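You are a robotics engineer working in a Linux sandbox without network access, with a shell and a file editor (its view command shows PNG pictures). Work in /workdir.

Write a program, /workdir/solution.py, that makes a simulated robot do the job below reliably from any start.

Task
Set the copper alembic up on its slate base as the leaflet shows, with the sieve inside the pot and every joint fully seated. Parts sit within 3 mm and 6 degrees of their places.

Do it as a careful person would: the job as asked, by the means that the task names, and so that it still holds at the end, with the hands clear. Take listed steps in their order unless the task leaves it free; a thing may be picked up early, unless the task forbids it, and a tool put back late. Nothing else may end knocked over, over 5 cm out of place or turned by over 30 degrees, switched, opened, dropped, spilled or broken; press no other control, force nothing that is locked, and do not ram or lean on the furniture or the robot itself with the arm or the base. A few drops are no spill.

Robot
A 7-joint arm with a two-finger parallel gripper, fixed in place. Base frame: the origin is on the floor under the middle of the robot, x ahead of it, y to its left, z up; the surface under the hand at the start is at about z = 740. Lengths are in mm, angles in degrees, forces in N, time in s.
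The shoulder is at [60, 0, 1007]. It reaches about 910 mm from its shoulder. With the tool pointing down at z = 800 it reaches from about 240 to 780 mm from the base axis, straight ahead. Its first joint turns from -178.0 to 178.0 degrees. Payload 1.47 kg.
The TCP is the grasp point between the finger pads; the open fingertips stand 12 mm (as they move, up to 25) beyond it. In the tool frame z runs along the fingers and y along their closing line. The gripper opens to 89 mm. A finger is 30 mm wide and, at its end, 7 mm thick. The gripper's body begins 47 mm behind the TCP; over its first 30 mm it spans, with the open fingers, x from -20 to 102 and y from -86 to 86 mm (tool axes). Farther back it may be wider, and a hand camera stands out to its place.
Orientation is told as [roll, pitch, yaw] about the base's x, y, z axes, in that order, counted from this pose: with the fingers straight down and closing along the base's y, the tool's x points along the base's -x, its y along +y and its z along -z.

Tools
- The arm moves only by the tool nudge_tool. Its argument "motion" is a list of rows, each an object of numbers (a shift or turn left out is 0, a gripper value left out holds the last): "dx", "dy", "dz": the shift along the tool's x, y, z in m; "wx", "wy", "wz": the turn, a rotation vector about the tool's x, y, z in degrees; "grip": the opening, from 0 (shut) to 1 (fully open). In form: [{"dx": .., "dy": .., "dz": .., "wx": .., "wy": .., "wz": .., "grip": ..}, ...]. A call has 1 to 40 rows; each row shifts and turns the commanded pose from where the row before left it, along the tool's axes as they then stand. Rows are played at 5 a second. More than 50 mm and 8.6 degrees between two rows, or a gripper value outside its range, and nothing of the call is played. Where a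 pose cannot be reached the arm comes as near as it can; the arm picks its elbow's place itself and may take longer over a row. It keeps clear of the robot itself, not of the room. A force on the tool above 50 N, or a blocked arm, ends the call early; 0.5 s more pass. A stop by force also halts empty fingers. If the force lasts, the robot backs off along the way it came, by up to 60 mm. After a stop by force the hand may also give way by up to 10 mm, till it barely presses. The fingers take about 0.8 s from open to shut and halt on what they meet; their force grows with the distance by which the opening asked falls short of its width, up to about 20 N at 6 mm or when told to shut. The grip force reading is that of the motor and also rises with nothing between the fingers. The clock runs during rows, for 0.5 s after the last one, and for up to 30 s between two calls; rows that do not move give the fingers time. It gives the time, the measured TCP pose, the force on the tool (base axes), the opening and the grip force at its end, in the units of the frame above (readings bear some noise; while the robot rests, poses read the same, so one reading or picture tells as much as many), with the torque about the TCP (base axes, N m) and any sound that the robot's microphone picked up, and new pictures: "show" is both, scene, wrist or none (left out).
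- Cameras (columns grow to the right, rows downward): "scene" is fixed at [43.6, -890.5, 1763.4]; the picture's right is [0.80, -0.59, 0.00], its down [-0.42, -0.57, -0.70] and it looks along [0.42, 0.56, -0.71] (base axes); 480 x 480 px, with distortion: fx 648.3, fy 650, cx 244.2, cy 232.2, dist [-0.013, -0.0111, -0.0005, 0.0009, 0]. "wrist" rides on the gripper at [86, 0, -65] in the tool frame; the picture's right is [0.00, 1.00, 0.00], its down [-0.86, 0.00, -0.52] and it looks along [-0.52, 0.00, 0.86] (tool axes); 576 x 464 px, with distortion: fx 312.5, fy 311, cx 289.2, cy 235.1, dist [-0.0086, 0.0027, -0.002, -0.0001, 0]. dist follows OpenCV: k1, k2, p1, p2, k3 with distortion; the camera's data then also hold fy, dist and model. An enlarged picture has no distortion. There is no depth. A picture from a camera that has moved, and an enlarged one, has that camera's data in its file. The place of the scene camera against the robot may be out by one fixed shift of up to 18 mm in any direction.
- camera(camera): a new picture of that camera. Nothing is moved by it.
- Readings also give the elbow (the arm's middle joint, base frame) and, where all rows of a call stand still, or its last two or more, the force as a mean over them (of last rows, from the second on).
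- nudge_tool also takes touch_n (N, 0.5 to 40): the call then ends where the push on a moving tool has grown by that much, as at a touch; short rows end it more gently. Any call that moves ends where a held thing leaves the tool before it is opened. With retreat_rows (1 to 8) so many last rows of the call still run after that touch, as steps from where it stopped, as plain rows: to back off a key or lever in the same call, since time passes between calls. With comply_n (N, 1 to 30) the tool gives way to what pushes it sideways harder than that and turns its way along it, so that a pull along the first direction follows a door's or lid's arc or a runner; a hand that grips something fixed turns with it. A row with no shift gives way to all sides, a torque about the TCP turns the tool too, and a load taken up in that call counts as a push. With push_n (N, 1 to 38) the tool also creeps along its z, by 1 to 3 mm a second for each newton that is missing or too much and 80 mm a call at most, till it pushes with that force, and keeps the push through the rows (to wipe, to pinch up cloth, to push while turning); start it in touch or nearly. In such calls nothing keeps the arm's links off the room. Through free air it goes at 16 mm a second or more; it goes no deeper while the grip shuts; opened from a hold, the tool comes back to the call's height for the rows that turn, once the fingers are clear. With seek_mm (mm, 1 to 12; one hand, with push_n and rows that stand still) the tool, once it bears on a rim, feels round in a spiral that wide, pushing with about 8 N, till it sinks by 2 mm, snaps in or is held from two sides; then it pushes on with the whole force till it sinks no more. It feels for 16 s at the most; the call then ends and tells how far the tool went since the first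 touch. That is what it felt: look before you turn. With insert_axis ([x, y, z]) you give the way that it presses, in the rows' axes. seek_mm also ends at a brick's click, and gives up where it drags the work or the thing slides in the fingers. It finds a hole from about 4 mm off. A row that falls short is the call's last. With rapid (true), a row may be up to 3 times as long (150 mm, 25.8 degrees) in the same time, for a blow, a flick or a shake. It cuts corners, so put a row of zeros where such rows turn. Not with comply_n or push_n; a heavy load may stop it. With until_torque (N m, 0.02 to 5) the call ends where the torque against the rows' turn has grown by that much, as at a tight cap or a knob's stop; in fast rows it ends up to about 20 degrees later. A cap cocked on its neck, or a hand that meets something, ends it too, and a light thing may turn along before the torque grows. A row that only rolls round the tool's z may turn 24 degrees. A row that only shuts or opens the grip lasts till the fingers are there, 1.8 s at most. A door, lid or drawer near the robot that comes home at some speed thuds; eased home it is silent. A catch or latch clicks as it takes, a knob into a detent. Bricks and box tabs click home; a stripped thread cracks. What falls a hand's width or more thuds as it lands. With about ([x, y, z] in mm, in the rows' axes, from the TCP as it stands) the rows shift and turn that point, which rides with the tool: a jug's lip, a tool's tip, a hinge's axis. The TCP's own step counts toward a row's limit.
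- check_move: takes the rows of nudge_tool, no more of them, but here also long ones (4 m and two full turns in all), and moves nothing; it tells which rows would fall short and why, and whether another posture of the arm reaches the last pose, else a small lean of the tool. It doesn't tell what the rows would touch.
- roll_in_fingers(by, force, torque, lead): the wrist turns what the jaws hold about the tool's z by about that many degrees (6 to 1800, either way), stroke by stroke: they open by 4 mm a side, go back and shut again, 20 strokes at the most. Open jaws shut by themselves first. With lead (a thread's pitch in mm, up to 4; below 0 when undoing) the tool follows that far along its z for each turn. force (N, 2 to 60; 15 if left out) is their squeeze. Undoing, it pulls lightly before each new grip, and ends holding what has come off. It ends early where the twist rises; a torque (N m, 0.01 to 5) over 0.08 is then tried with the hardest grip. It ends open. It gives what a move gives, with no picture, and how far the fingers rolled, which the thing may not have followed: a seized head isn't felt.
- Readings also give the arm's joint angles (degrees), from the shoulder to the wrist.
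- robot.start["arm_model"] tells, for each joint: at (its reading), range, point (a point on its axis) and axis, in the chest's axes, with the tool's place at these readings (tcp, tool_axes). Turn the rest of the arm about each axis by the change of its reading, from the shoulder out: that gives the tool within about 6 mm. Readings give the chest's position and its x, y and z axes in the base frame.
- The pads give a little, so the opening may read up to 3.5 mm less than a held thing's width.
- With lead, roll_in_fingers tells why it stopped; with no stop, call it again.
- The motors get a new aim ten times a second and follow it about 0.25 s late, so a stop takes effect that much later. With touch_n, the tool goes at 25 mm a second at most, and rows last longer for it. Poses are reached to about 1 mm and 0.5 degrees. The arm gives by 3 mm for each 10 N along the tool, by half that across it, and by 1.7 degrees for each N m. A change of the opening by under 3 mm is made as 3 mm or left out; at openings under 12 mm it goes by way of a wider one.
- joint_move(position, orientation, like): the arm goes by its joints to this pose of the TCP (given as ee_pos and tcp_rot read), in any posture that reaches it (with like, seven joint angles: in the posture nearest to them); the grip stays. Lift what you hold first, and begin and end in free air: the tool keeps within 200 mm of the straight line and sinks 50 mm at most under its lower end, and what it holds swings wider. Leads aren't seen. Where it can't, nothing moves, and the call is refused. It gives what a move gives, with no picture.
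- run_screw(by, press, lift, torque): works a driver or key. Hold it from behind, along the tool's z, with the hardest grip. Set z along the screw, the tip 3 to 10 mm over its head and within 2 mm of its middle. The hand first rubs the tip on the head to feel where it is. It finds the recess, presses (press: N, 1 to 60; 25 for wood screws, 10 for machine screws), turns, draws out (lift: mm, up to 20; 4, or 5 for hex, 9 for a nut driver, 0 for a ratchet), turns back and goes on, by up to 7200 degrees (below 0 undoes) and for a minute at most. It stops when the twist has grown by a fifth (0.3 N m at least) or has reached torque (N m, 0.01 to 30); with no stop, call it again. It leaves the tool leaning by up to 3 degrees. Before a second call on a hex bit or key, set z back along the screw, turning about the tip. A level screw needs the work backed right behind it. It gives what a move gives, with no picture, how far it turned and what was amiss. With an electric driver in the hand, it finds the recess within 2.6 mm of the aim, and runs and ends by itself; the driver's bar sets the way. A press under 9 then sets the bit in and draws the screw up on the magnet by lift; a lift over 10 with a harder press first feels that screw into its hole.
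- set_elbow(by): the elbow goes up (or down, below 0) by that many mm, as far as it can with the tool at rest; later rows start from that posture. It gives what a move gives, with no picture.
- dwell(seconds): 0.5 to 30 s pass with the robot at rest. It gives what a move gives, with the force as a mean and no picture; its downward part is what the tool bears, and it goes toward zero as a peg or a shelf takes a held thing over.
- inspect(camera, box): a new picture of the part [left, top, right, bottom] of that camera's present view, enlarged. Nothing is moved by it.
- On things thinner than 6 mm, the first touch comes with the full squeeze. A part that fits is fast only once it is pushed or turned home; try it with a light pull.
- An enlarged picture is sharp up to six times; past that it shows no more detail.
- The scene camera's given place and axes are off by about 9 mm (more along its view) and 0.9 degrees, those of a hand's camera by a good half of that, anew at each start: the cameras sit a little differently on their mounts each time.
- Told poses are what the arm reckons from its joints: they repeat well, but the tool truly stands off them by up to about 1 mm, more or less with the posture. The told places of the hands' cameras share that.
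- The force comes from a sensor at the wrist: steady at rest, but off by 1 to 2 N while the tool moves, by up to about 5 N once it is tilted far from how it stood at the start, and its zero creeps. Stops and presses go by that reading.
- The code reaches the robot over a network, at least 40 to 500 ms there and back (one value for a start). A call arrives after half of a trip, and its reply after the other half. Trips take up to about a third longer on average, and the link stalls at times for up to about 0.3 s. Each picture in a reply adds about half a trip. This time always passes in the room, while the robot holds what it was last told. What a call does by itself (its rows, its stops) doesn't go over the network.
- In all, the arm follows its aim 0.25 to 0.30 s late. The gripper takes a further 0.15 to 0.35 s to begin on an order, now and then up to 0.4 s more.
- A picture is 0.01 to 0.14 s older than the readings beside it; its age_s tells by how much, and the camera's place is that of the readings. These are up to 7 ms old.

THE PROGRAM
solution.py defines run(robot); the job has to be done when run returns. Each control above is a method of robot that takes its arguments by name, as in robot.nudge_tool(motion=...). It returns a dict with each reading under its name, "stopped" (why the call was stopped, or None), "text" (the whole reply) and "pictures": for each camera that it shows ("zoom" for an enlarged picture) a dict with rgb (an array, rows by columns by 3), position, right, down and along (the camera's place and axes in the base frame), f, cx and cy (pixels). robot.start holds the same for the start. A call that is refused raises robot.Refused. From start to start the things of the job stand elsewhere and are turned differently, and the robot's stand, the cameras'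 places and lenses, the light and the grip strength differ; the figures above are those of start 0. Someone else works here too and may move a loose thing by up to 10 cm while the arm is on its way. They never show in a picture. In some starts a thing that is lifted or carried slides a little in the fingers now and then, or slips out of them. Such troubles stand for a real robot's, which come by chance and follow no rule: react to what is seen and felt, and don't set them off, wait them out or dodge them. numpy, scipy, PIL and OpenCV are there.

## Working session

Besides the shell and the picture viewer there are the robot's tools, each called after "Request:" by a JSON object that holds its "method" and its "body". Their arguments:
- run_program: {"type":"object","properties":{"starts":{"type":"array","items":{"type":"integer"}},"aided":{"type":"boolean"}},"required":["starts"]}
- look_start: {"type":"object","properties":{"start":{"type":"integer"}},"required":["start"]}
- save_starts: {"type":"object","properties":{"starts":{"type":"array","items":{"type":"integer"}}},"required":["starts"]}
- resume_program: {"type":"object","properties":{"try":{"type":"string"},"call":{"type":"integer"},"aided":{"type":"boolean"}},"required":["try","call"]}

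Start 0 reads:
time: 0.0
ee_pos: [391.1, 25.4, 1054.0]
tcp_rot: [-0.2, 0.0, 0.0]
force: [0.0, 0.0, 0.0]
torque: [0.0, 0.0, 0.0]
grip_width: 88.9
grasp_force: 0.0
joint angles: [73.4, -49.4, -45.7, 127.1, -33.0, 91.8, -141.4]
elbow: [39.2, -201.1, 1226.1]
chest position: [0.2, 0.3, 1007.0]
chest axes: [[1.0, 0.0, 0.0], [0.0, 1.0, 0.0], [0.0, 0.0, 1.0]]
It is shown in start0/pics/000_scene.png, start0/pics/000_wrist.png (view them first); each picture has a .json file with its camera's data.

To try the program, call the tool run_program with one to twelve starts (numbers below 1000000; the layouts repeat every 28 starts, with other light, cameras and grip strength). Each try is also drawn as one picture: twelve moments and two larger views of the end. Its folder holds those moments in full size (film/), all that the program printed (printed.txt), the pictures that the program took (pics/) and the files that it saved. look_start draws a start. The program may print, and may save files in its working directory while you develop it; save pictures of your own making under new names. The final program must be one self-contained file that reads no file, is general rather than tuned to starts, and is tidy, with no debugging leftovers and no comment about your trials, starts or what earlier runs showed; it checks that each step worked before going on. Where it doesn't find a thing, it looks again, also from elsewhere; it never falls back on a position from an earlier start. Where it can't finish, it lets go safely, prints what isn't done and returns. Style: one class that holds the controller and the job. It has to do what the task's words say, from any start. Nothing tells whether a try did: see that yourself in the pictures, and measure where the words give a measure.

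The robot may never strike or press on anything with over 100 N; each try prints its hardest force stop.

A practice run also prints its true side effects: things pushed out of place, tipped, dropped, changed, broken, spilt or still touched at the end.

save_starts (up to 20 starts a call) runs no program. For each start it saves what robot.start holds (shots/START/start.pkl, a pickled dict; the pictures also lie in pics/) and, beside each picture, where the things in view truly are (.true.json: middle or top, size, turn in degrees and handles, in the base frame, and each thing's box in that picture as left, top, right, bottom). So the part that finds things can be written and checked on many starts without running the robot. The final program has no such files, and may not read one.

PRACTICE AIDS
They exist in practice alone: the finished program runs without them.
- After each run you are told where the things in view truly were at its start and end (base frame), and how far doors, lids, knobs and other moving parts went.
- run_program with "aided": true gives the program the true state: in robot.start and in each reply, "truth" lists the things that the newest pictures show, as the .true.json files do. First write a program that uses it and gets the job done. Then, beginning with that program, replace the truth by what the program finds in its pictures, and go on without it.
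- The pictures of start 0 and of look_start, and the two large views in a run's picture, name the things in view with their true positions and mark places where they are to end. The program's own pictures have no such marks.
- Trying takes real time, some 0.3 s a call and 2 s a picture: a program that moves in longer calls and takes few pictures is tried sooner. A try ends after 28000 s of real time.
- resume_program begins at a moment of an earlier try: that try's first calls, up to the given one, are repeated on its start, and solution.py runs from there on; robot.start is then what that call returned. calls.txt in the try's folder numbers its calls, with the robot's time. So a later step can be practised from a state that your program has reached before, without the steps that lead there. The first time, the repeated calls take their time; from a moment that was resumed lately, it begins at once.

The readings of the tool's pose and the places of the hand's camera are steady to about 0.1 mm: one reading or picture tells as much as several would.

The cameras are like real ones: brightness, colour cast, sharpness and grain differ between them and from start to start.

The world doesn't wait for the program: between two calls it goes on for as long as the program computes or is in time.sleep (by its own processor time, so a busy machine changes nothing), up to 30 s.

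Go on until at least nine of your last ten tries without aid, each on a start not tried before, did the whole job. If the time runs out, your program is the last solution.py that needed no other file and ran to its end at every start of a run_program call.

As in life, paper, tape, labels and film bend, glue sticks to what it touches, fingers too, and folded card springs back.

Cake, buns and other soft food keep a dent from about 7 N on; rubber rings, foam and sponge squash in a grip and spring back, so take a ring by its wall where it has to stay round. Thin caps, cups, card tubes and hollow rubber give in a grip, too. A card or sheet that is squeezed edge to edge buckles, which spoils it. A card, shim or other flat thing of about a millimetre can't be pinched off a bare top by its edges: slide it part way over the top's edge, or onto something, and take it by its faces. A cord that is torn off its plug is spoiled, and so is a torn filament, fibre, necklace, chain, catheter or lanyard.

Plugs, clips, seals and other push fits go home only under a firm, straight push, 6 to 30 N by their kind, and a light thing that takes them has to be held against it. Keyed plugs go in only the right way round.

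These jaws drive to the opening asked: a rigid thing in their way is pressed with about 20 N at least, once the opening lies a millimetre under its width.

```bash
cd /workdir; ls -laR . | head -50; cat start0/pics/*.json; nproc; free -g; python3 -V; pip list 2>/dev/null
```

```text
.:
total 16
drwxr-xr-x  4 agent agent 4096 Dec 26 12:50 .
drwxr-xr-x 22 root  root  4096 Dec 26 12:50 ..
drwxr-xr-x  2 agent agent 4096 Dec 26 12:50 pics
drwxr-xr-x  3 agent agent 4096 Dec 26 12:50 start0

./pics:
total 8
drwxr-xr-x 2 agent agent 4096 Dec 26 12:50 .
drwxr-xr-x 4 agent agent 4096 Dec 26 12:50 ..

./start0:
total 12
drwxr-xr-x 3 agent agent 4096 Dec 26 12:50 .
drwxr-xr-x 4 agent agent 4096 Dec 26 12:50 ..
drwxr-xr-x 2 agent agent 4096 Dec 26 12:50 pics

./start0/pics:
total 812
drwxr-xr-x 2 agent agent   4096 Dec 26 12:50 .
drwxr-xr-x 3 agent agent   4096 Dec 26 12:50 ..
-rw-r--r-- 1 agent agent    275 Jan  1  1970 000_scene.json
-rw-r--r-- 1 agent agent 397950 Jan  1  1970 000_scene.png
-rw-r--r-- 1 agent agent    273 Jan  1  1970 000_wrist.json
-rw-r--r-- 1 agent agent 410769 Jan  1  1970 000_wrist.png
{"position": [43.6, -890.5, 1763.4], "right": [0.8049, -0.5934, 0.0], "down": [-0.4228, -0.5735, -0.7017], "along": [0.4164, 0.5648, -0.7125], "f": 648.3, "cx": 244.2, "cy": 232.2, "fy": 650.0, "dist": [-0.013, -0.0111, -0.0005, 0.0009, 0], "model": "radial", "age_s": 0.029}{"position": [304.9, 25.4, 1118.4], "right": [-0.0003, 1.0, -0.0027], "down": [0.8555, 0.0015, 0.5179], "along": [0.5179, -0.0021, -0.8555], "f": 312.5, "cx": 289.2, "cy": 235.1, "fy": 311.0, "dist": [-0.0086, 0.0027, -0.002, -0.0001, 0], "model": "radial", "age_s": 0.035}2
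               total        used        free      shared  buff/cache   available
Mem:               3           0           3           0           0           3
Swap:              0           0           0
Python 3.13.15
```

View /workdir/start0/pics/000_scene.png

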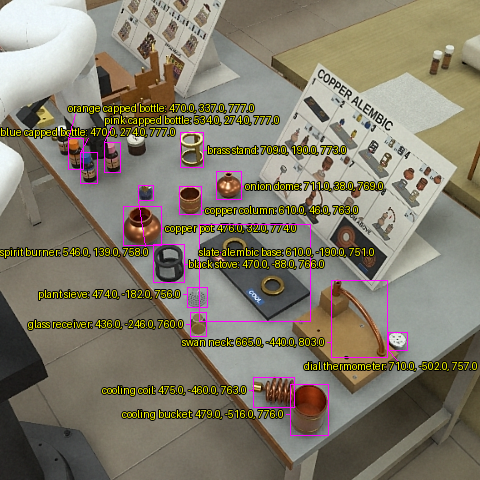

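View /workdir/start0/pics/000_wrist.png

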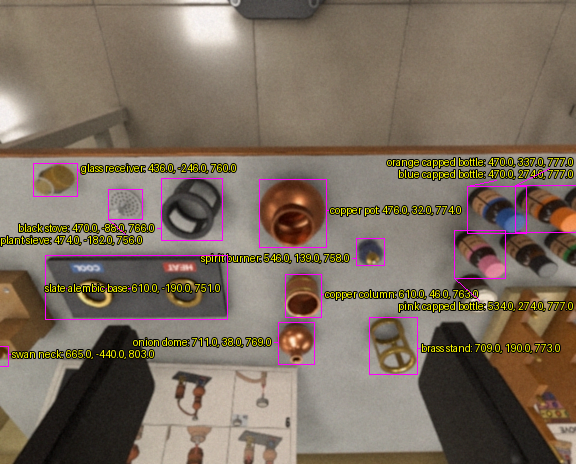

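Request:
{"method": "save_starts", "body": {"starts": [0,1,2,3,4,5,6,7,8,9,10,11,12,13,14,15,16,17,18,19]}}

```text
shots/0: start.pkl, pics/000_scene.true.json, pics/000_wrist.true.json
shots/1: start.pkl, pics/000_scene.true.json, pics/000_wrist.true.json
shots/2: start.pkl, pics/000_scene.true.json, pics/000_wrist.true.json
shots/3: start.pkl, pics/000_scene.true.json, pics/000_wrist.true.json
shots/4: start.pkl, pics/000_scene.true.json, pics/000_wrist.true.json
shots/5: start.pkl, pics/000_scene.true.json, pics/000_wrist.true.json
shots/6: start.pkl, pics/000_scene.true.json, pics/000_wrist.true.json
shots/7: start.pkl, pics/000_scene.true.json, pics/000_wrist.true.json
shots/8: start.pkl, pics/000_scene.true.json, pics/000_wrist.true.json
shots/9: start.pkl, pics/000_scene.true.json, pics/000_wrist.true.json
shots/10: start.pkl, pics/000_scene.true.json, pics/000_wrist.true.json
shots/11: start.pkl, pics/000_scene.true.json, pics/000_wrist.true.json
shots/12: start.pkl, pics/000_scene.true.json, pics/000_wrist.true.json
shots/13: start.pkl, pics/000_scene.true.json, pics/000_wrist.true.json
shots/14: start.pkl, pics/000_scene.true.json, pics/000_wrist.true.json
shots/15: start.pkl, pics/000_scene.true.json, pics/000_wrist.true.json
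shots/16: start.pkl, pics/000_scene.true.json, pics/000_wrist.true.json
shots/17: start.pkl, pics/000_scene.true.json, pics/000_wrist.true.json
shots/18: start.pkl, pics/000_scene.true.json, pics/000_wrist.true.json
shots/19: start.pkl, pics/000_scene.true.json, pics/000_wrist.true.json
```

Request:
{"method": "look_start", "body": {"start": 1}}

```text
time: 0.0
ee_pos: [366.3, -11.2, 1088.3]
tcp_rot: [0.0, 0.0, 0.0]
force: [0.0, 0.0, 0.0]
torque: [0.0, 0.0, 0.0]
grip_width: 88.8
grasp_force: 0.1
joint angles: [83.3, -64.7, -42.7, 122.7, -40.4, 109.1, -133.9]
elbow: [66.0, -250.8, 1167.0]
chest position: [0.2, 0.1, 1007.0]
chest axes: [[1.0, 0.0002, 0.0], [-0.0002, 1.0, 0.0], [0.0, 0.0, 1.0]]
pictures: runs/002_start1/pics/000_scene.png, runs/002_start1/pics/000_wrist.png
```

View /workdir/runs/002_start1/pics/000_scene.png

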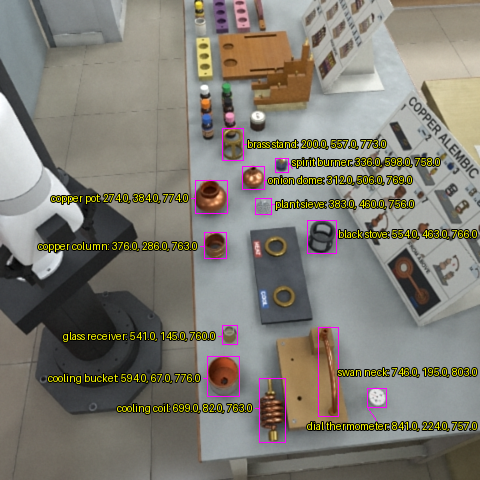

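View /workdir/runs/002_start1/pics/000_wrist.png

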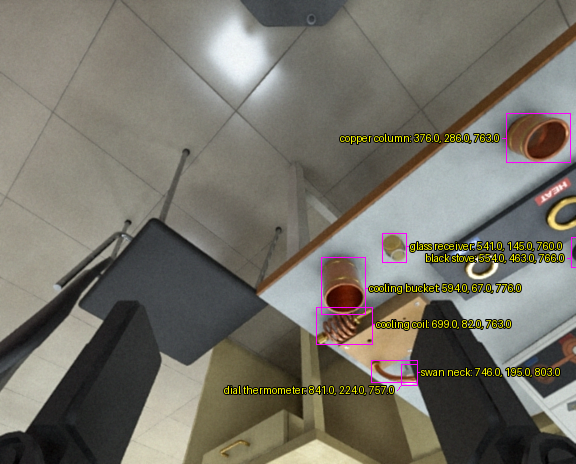

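Request:
{"method": "save_starts", "body": {"starts": [20,21,22,23,24,25,26,27,28,29,30,31,32,33,34,35,36,37,38,39]}}

```text
shots/20: start.pkl, pics/000_scene.true.json, pics/000_wrist.true.json
shots/21: start.pkl, pics/000_scene.true.json, pics/000_wrist.true.json
shots/22: start.pkl, pics/000_scene.true.json, pics/000_wrist.true.json
shots/23: start.pkl, pics/000_scene.true.json, pics/000_wrist.true.json
shots/24: start.pkl, pics/000_scene.true.json, pics/000_wrist.true.json
shots/25: start.pkl, pics/000_scene.true.json, pics/000_wrist.true.json
shots/26: start.pkl, pics/000_scene.true.json, pics/000_wrist.true.json
shots/27: start.pkl, pics/000_scene.true.json, pics/000_wrist.true.json
shots/28: start.pkl, pics/000_scene.true.json, pics/000_wrist.true.json
shots/29: start.pkl, pics/000_scene.true.json, pics/000_wrist.true.json
shots/30: start.pkl, pics/000_scene.true.json, pics/000_wrist.true.json
shots/31: start.pkl, pics/000_scene.true.json, pics/000_wrist.true.json
shots/32: start.pkl, pics/000_scene.true.json, pics/000_wrist.true.json
shots/33: start.pkl, pics/000_scene.true.json, pics/000_wrist.true.json
shots/34: start.pkl, pics/000_scene.true.json, pics/000_wrist.true.json
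shots/35: start.pkl, pics/000_scene.true.json, pics/000_wrist.true.json
shots/36: start.pkl, pics/000_scene.true.json, pics/000_wrist.true.json
shots/37: start.pkl, pics/000_scene.true.json, pics/000_wrist.true.json
shots/38: start.pkl, pics/000_scene.true.json, pics/000_wrist.true.json
shots/39: start.pkl, pics/000_scene.true.json, pics/000_wrist.true.json
```

```bash
cd /workdir; cat > solution.py <<'EOF'
import numpy as np
from PIL import Image
def run(robot):
    print([m for m in dir(robot)])
    r = robot.inspect(camera="scene", box=[260, 60, 440, 290])
    print(r.keys(), r['text'])
    for k,p in r['pictures'].items():
        print(k, {a:(b if a!='rgb' else b.shape) for a,b in p.items()})
    r = robot.inspect(camera="scene", box=[280, 60, 380, 160])
    r = robot.inspect(camera="scene", box=[340, 90, 440, 190])
    r = robot.inspect(camera="scene", box=[260, 140, 360, 240])
    r = robot.inspect(camera="scene", box=[320, 180, 420, 280])
    r = robot.inspect(camera="scene", box=[240, 270, 420, 450])
    r = robot.inspect(camera="scene", box=[110, 120, 270, 280])
    r = robot.inspect(camera="scene", box=[160, 200, 320, 360])
    print(robot.start.get('truth'))
EOF
```

```text
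(no output)
```

Request:
{"method": "run_program", "body": {"starts": [0], "aided": true}}

```text
start 0: the program ran to its end; ended at 1 s after 8 calls; force stops 0; side effects: none; picture: runs/004_start0/film.png
truly, at the start (base frame, mm): spirit burner middle [546.0, 139.0, 758.0], turned 98.0 degrees; glass receiver middle [436.0, -246.0, 760.0], turned -80.0 degrees; black stove middle [470.0, -88.0, 766.0], turned 48.0 degrees; brass stand middle [709.0, 190.0, 773.0], turned -179.0 degrees; copper pot middle [476.0, 32.0, 774.0], turned 13.0 degrees; plant sieve middle [474.0, -182.0, 756.0], turned -2.0 degrees; copper column middle [610.0, 46.0, 763.0], turned -31.0 degrees; onion dome middle [711.0, 38.0, 769.0], turned 137.0 degrees; cooling bucket middle [479.0, -516.0, 776.0], turned -83.0 degrees; cooling coil middle [475.0, -460.0, 763.0], turned 43.0 degrees; swan neck middle [665.0, -440.0, 803.0], turned -90.0 degrees; dial thermometer middle [710.0, -502.0, 757.0], turned -35.0 degrees; blue capped bottle middle [470.0, 274.0, 777.0], turned -90.0 degrees; pink capped bottle middle [534.0, 274.0, 777.0], turned -90.0 degrees; orange capped bottle middle [470.0, 337.0, 777.0], turned -90.0 degrees; slate alembic base middle [610.0, -190.0, 751.0], turned -90.0 degrees
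truly, at the end (base frame, mm): spirit burner middle [546.0, 139.0, 758.0], turned 98.0 degrees; glass receiver middle [436.0, -246.0, 760.0], turned -80.0 degrees; black stove middle [470.0, -88.0, 766.0], turned 48.0 degrees; brass stand middle [709.0, 190.0, 773.0], turned -179.0 degrees; copper pot middle [476.0, 32.0, 774.0], turned 13.0 degrees; plant sieve middle [474.0, -182.0, 756.0], turned -2.0 degrees; copper column middle [610.0, 46.0, 763.0], turned -31.0 degrees; onion dome middle [711.0, 38.0, 769.0], turned 137.0 degrees; cooling bucket middle [479.0, -516.0, 776.0], turned -83.0 degrees; cooling coil middle [475.0, -460.0, 763.0], turned 43.0 degrees; swan neck middle [665.0, -440.0, 803.0], turned -90.0 degrees; dial thermometer middle [710.0, -502.0, 757.0], turned -35.0 degrees; blue capped bottle middle [470.0, 274.0, 777.0], turned -90.0 degrees; pink capped bottle middle [534.0, 274.0, 777.0], turned -90.0 degrees; orange capped bottle middle [470.0, 337.0, 777.0], turned -90.0 degrees; slate alembic base middle [610.0, -190.0, 751.0], turned -90.0 degrees
([ 0.8049, -0.5934,  0.    ]), 'down': array([-0.4228, -0.5735, -0.7017]), 'along': array([ 0.4164,  0.5648, -0.7125]), 'f': 1354.3, 'cx': 18.7, 'cy': 359.2, 'age_s': 0.045, 'rgb': (480, 480, 3)}
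[{'name': 'spirit burner', 'centre': [546.0, 139.0, 758.0], 'size': [34.0, 34.0, 37.0], 'yaw': 98.0, 'tilt': 0, 'foot_top_z': [740.0, 777.0]}, {'name': 'glass receiver', 'centre': [436.0, -246.0, 760.0], 'size': [30.0, 30.0, 40.0], 'yaw': -80.0, 'tilt': 0, 'foot_top_z': [740.0, 780.0]}, {'name': 'black stove', 'centre': [470.0, -88.0, 766.0], 'size': [59.0, 59.0, 52.0], 'yaw': 48.0, 'tilt': 0, 'foot_top_z': [740.0, 792.0]}, {'name': 'brass stand', 'centre': [709.0, 190.0, 773.0], 'size': [55.0, 55.0, 66.0], 'yaw': -179.0, 'tilt': 0, 'foot_top_z': [740.0, 806.0]}, {'name': 'copper pot', 'centre': [476.0, 32.0, 774.0], 'size': [82.0, 82.0, 68.0], 'yaw': 13.0, 'tilt': 0, 'foot_top_z': [740.0, 808.0]}, {'name': 'plant sieve', 'centre': [474.0, -182.0, 756.0], 'size': [41.0, 41.0, 32.0], 'yaw': -2.0, 'tilt': 0, 'foot_top_z': [740.0, 772.0]}, {'name': 'copper column', 'centre': [610.0, 46.0, 763.0], 'size': [48.0, 48.0, 46.0], 'yaw': -31.0, 'tilt': 0, 'foot_top_z': [740.0, 786.0]}, {'name': 'onion dome', 'centre': [711.0, 38.0, 769.0], 'size': [59.0, 59.0, 58.0], 'yaw': 137.0, 'tilt': 0, 'foot_top_z': [740.0, 798.0]}, {'name': 'cooling bucket', 'centre': [479.0, -516.0, 776.0], 'size': [59.0, 59.0, 72.0], 'yaw': -83.0, 'tilt': 0, 'foot_top_z': [740.0, 812.0]}, {'name': 'cooling coil', 'centre': [475.0, -460.0, 763.0], 'size': [50.0, 50.0, 112.0], 'yaw': 43.0, 'tilt': 90, 'foot_top_z': [732.0, 794.0]}, {'name': 'swan neck', 'centre': [665.0, -440.0, 803.0], 'size': [147.0, 17.0, 85.0], 'yaw': -90.0, 'tilt': 0, 'foot_top_z': [761.0, 846.0]}, {'name': 'dial thermometer', 'centre': [710.0, -502.0, 757.0], 'size': [34.0, 34.0, 34.0], 'yaw': -35.0, 'tilt': 0, 'foot_top_z': [740.0, 774.0]}, {'name': 'blue capped bottle', 'centre': [470.0, 274.0, 777.0], 'size': [32.0, 32.0, 73.0], 'yaw':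 -90.0, 'tilt': 0, 'foot_top_z': [740.0, 813.0]}, {'name': 'pink capped bottle', 'centre': [534.0, 274.0, 777.0], 'size': [32.0, 32.0, 73.0], 'yaw': -90.0, 'tilt': 0, 'foot_top_z': [740.0, 813.0]}, {'name': 'orange capped bottle', 'centre': [470.0, 337.0, 777.0], 'size': [32.0, 32.0, 73.0], 'yaw': -90.0, 'tilt': 0, 'foot_top_z': [740.0, 813.0]}, {'name': 'slate alembic base', 'centre': [610.0, -190.0, 751.0], 'size': [240.0, 110.0, 22.0], 'yaw': -90.0, 'tilt': 0, 'foot_top_z': [740.0, 762.0]}]
```

```bash
cd /workdir; ls -R runs/004_start0; head -c 2500 runs/004_start0/printed.txt; cat runs/004_start0/calls.txt
```

```text
runs/004_start0:
calls.txt
film
film.png
pics
printed.txt
solution.py

runs/004_start0/film:
00_0s.png
01_0s.png
02_0s.png
03_0s.png
04_0s.png
05_0s.png
06_1s.png
07_1s.png
08_1s.png
09_1s.png
10_1s.png
11_1s.png

runs/004_start0/pics:
000_scene.json
000_scene.png
000_wrist.json
000_wrist.png
001_zoom.json
001_zoom.png
002_zoom.json
002_zoom.png
003_zoom.json
003_zoom.png
004_zoom.json
004_zoom.png
005_zoom.json
005_zoom.png
006_zoom.json
006_zoom.png
007_zoom.json
007_zoom.png
008_zoom.json
008_zoom.png
['Refused', '__class__', '__delattr__', '__dict__', '__dir__', '__doc__', '__eq__', '__firstlineno__', '__format__', '__ge__', '__getattr__', '__getattribute__', '__getstate__', '__gt__', '__hash__', '__init__', '__init_subclass__', '__le__', '__lt__', '__module__', '__ne__', '__new__', '__reduce__', '__reduce_ex__', '__repr__', '__setattr__', '__sizeof__', '__static_attributes__', '__str__', '__subclasshook__', '__weakref__', '_answer', '_n', 'start']
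dict_keys(['stopped', 'text', '2.09 times; it has an f, cx and cy of its own', 'truth', 'pictures']) 2.09 times; it has an f, cx and cy of its own
zoom {'position': array([  43.6, -890.5, 1763.4]), 'right': array([ 0.8049, -0.5934,  0.    ]), 'down': array([-0.4228, -0.5735, -0.7017]), 'along': array([ 0.4164,  0.5648, -0.7125]), 'f': 1354.3, 'cx': 18.7, 'cy': 359.2, 'age_s': 0.045, 'rgb': (480, 480, 3)}
[{'name': 'spirit burner', 'centre': [546.0, 139.0, 758.0], 'size': [34.0, 34.0, 37.0], 'yaw': 98.0, 'tilt': 0, 'foot_top_z': [740.0, 777.0]}, {'name': 'glass receiver', 'centre': [436.0, -246.0, 760.0], 'size': [30.0, 30.0, 40.0], 'yaw': -80.0, 'tilt': 0, 'foot_top_z': [740.0, 780.0]}, {'name': 'black stove', 'centre': [470.0, -88.0, 766.0], 'size': [59.0, 59.0, 52.0], 'yaw': 48.0, 'tilt': 0, 'foot_top_z': [740.0, 792.0]}, {'name': 'brass stand', 'centre': [709.0, 190.0, 773.0], 'size': [55.0, 55.0, 66.0], 'yaw': -179.0, 'tilt': 0, 'foot_top_z': [740.0, 806.0]}, {'name': 'copper pot', 'centre': [476.0, 32.0, 774.0], 'size': [82.0, 82.0, 68.0], 'yaw': 13.0, 'tilt': 0, 'foot_top_z': [740.0, 808.0]}, {'name': 'plant sieve', 'centre': [474.0, -182.0, 756.0], 'size': [41.0, 41.0, 32.0], 'yaw': -2.0, 'tilt': 0, 'foot_top_z': [740.0, 772.0]}, {'name': 'copper column', 'centre': [610.0, 46.0, 763.0], 'size': [48.0, 48.0, 46.0], 'yaw': -31.0, 'tilt': 0, 'foot_top_z': [740.0, 786.0]}, {'name': 'onion dome', 'centre': [711.0, 38.0, 769.0], 'size': [59.0, 59.0, 58.0], 'yaw': 137.0, 'tilt': 0, 'foot_top_z': [740.0, 798.0]}, {'name': 'cooling bucket', 'centre': [479.0, -516.0, 776.0], 'size': [59.0, 59.0, 72.0], 'yaw': -83.0, 'tilt': 0, 'foot_top_z': [740.0, 812.0]}, {'name': 'cooling coil', 'centre': [475.0, -460.0, 763.0], 'size': [50.0, 50.0, 112.0], 'yaw': 43.0, 'tilt': 90, 'foot_top_z':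 [732.0, 794.0]}, {'name': 'swan neck', 'centre': [665.0, -440.0, 803.0], 'size': [147.0, 17.0, 85.0], 'yaw': -90.0, 'tilt': 0, 'foot_top_z': [761.0, 846.0]}, {'name': 'dial thermometer', 'centre': [710.0, -502.0, 757.0], 'size': [34.1 0.1 s inspect
2 0.1 s inspect
3 0.2 s inspect
4 0.3 s inspect
5 0.5 s inspect
6 0.6 s inspect
7 0.7 s inspect
8 0.8 s inspect
```

View /workdir/runs/004_start0/film.png

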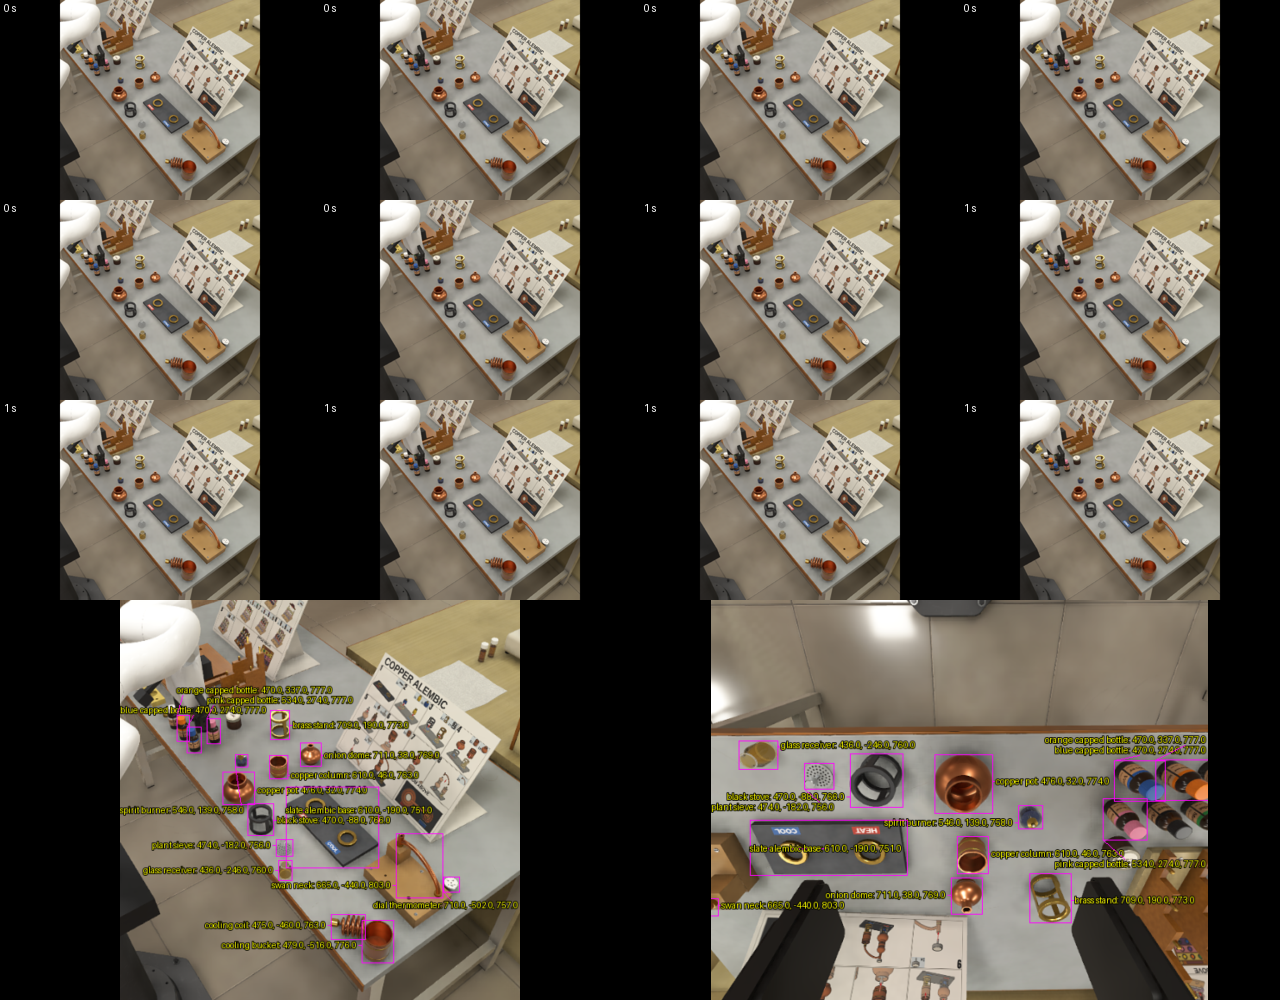

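```bash
cd /workdir; mkdir -p tmp; cat > mont.py <<'EOF'
import sys, cv2, numpy as np
def mont(files, out, cols=2, scale=1.0, label=True):
    ims=[]
    for f in files:
        im=cv2.imread(f) if isinstance(f,str) else f
        im=cv2.resize(im,None,fx=scale,fy=scale,interpolation=cv2.INTER_AREA if scale<1 else cv2.INTER_CUBIC)
        if label and isinstance(f,str): cv2.putText(im,'/'.join(f.split('/')[-3:]).replace('pics/','')[-28:],(2,12),0,0.4,(0,255,255),1)
        ims.append(im)
    h=max(i.shape[0] for i in ims); w=max(i.shape[1] for i in ims)
    rows=(len(ims)+cols-1)//cols
    M=np.zeros((rows*h,cols*w,3),np.uint8)
    for k,i in enumerate(ims):
        M[k//cols*h:k//cols*h+i.shape[0],k%cols*w:k%cols*w+i.shape[1]]=i
    cv2.imwrite(out,M)
if __name__=='__main__':
    mont(sys.argv[4:],sys.argv[1],int(sys.argv[2]),float(sys.argv[3]))
EOF
python3 mont.py tmp/a.png 2 1.3 runs/004_start0/pics/00[2-5]_zoom.png; python3 mont.py tmp/b.png 2 1.3 runs/004_start0/pics/00[1678]_zoom.png
```

```text
(no output)
```

View /workdir/tmp/a.png

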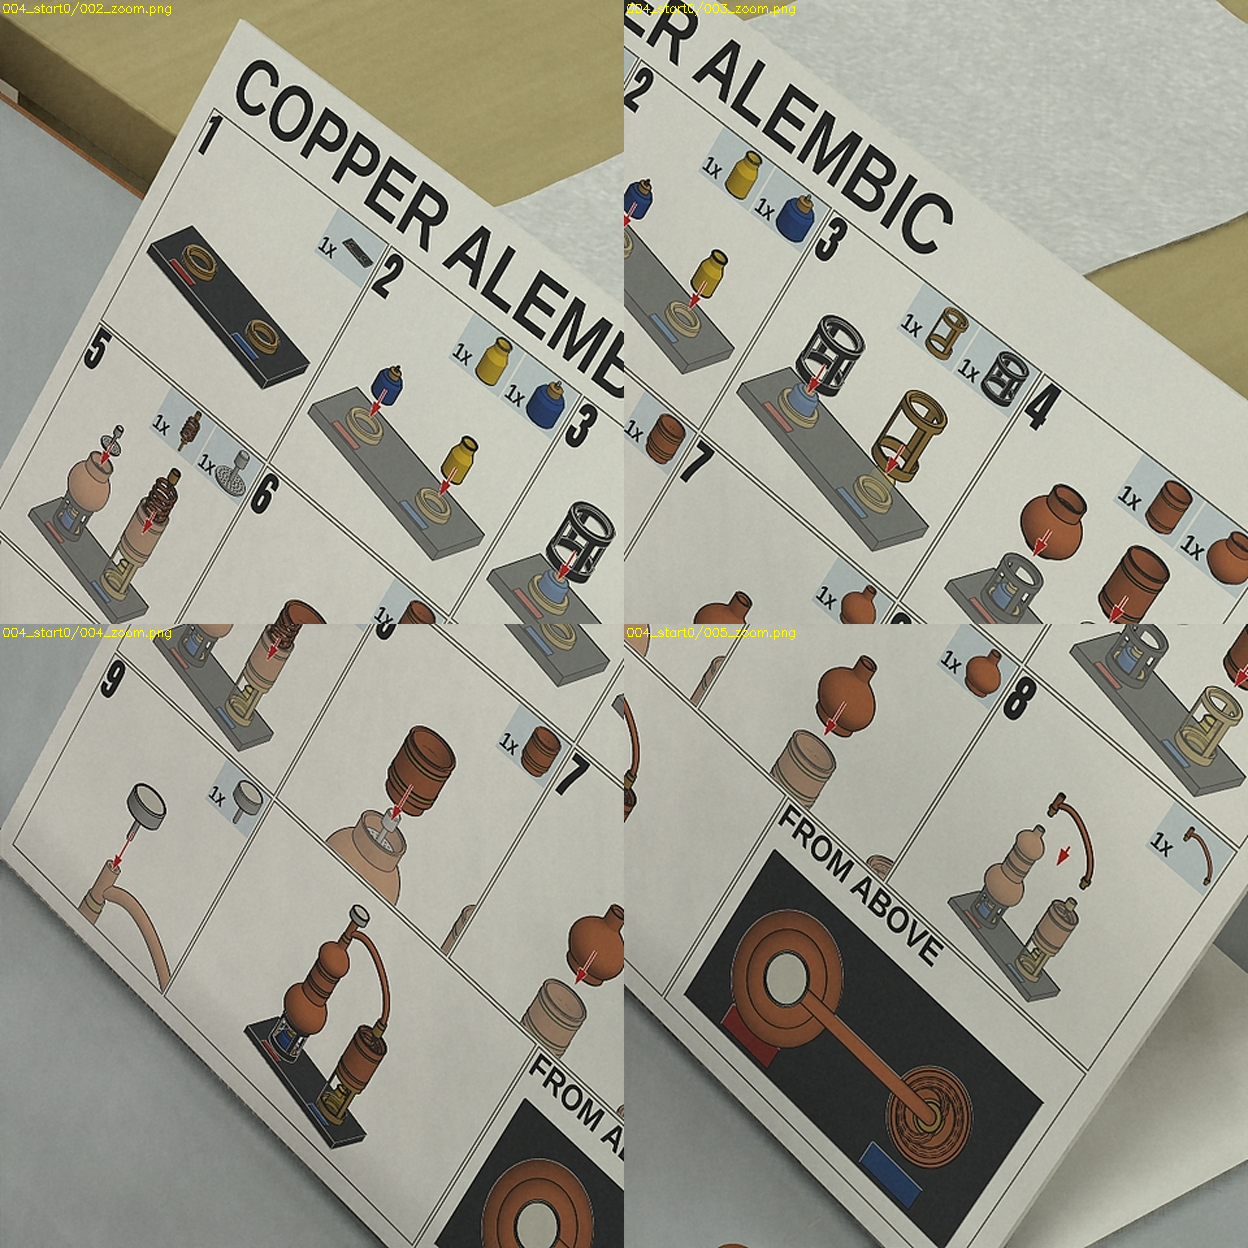

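View /workdir/tmp/b.png

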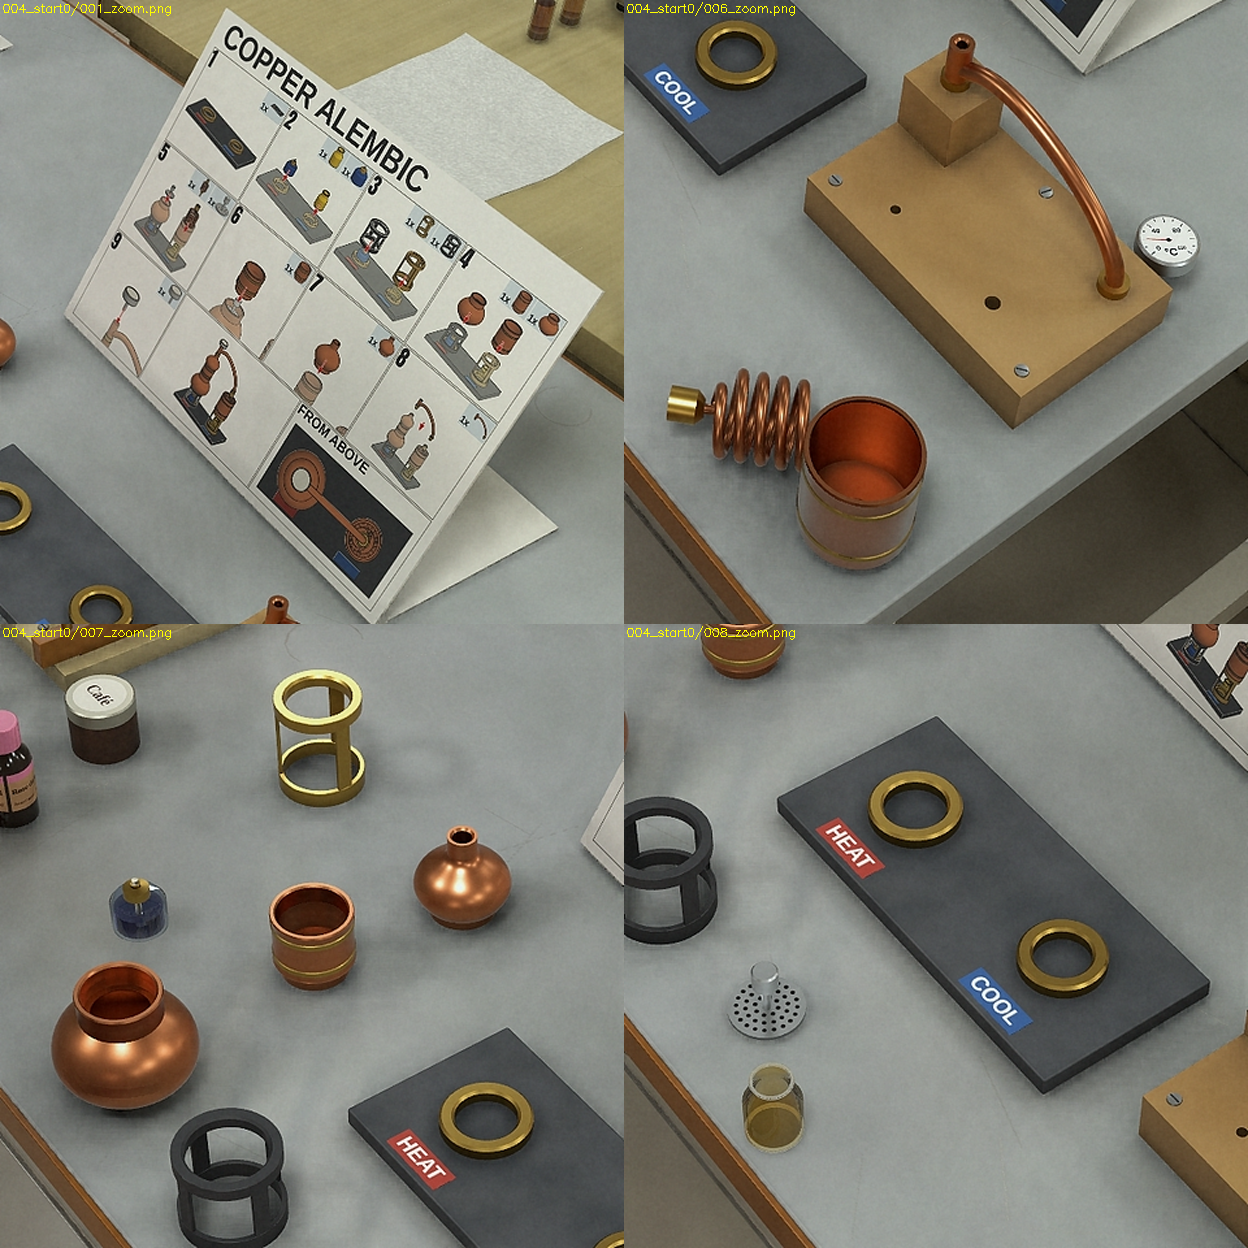

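```bash
cd /workdir; cat > lay.py <<'EOF'
import json,pickle,numpy as np
names=['spirit burner','glass receiver','black stove','brass stand','copper pot','plant sieve','copper column','onion dome','cooling bucket','cooling coil','swan neck','dial thermometer']
for s in range(40):
    T={}
    for c in ('scene','wrist'):
        for t in json.load(open(f'shots/{s}/pics/000_{c}.true.json'))['things']: T[t['name']]=t
    b=T['slate alembic base']; a=np.radians(b['yaw']); R=np.array([[np.cos(a),-np.sin(a)],[np.sin(a),np.cos(a)]])
    d=pickle.load(open(f'shots/{s}/start.pkl','rb'))
    out=f"{s:2d} base {b['centre']} {b['yaw']} {b['size']} sh {d['chest position'][2]} |"
    for n in names:
        if n not in T: out+=f' {n.split()[-1][:4]} ---';continue
        t=T[n]; p=R.T@(np.array(t['centre'][:2])-b['centre'][:2])
        out+=f" {n.split()[-1][:4]} {p[0]:.0f},{p[1]:.0f}"
        z=t['foot_top_z'][0]-b['foot_top_z'][0]
        if t['tilt'] or z or n=='swan neck': out+=f"(t{t['tilt']} z{z:.0f} y{(t['yaw']-b['yaw']+180)%360-180:.0f})"
    print(out)
EOF
python3 lay.py | head -31
```

```text
 0 base [610.0, -190.0, 751.0] -90.0 [240.0, 110.0, 22.0] sh 1007.0 | burn -329,-64 rece 56,-174 stov -102,-140 stan -380,99 pot -222,-134 siev -8,-136 colu -236,0 dome -228,101 buck 326,-131 coil 270,-135(t90 z-8 y133) neck 250,55(t0 z21 y0) ther 312,100Traceback (most recent call last):
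  File "/workdir/lay.py", line 7, in <module>
    b=T['slate alembic base']; a=np.radians(b['yaw']); R=np.array([[np.cos(a),-np.sin(a)],[np.sin(a),np.cos(a)]])
      ~^^^^^^^^^^^^^^^^^^^^^^
KeyError: 'slate alembic base'
```

```bash
cd /workdir; python3 mont.py tmp/a.png 4 0.85 $(for i in 0 1 2 3 4 5 6 7 8 9 10 11; do echo shots/$i/pics/000_scene.png; done);  python3 mont.py tmp/b.png 4 0.85 $(for i in $(seq 12 27); do echo shots/$i/pics/000_scene.png; done)
```

```text
(no output)
```

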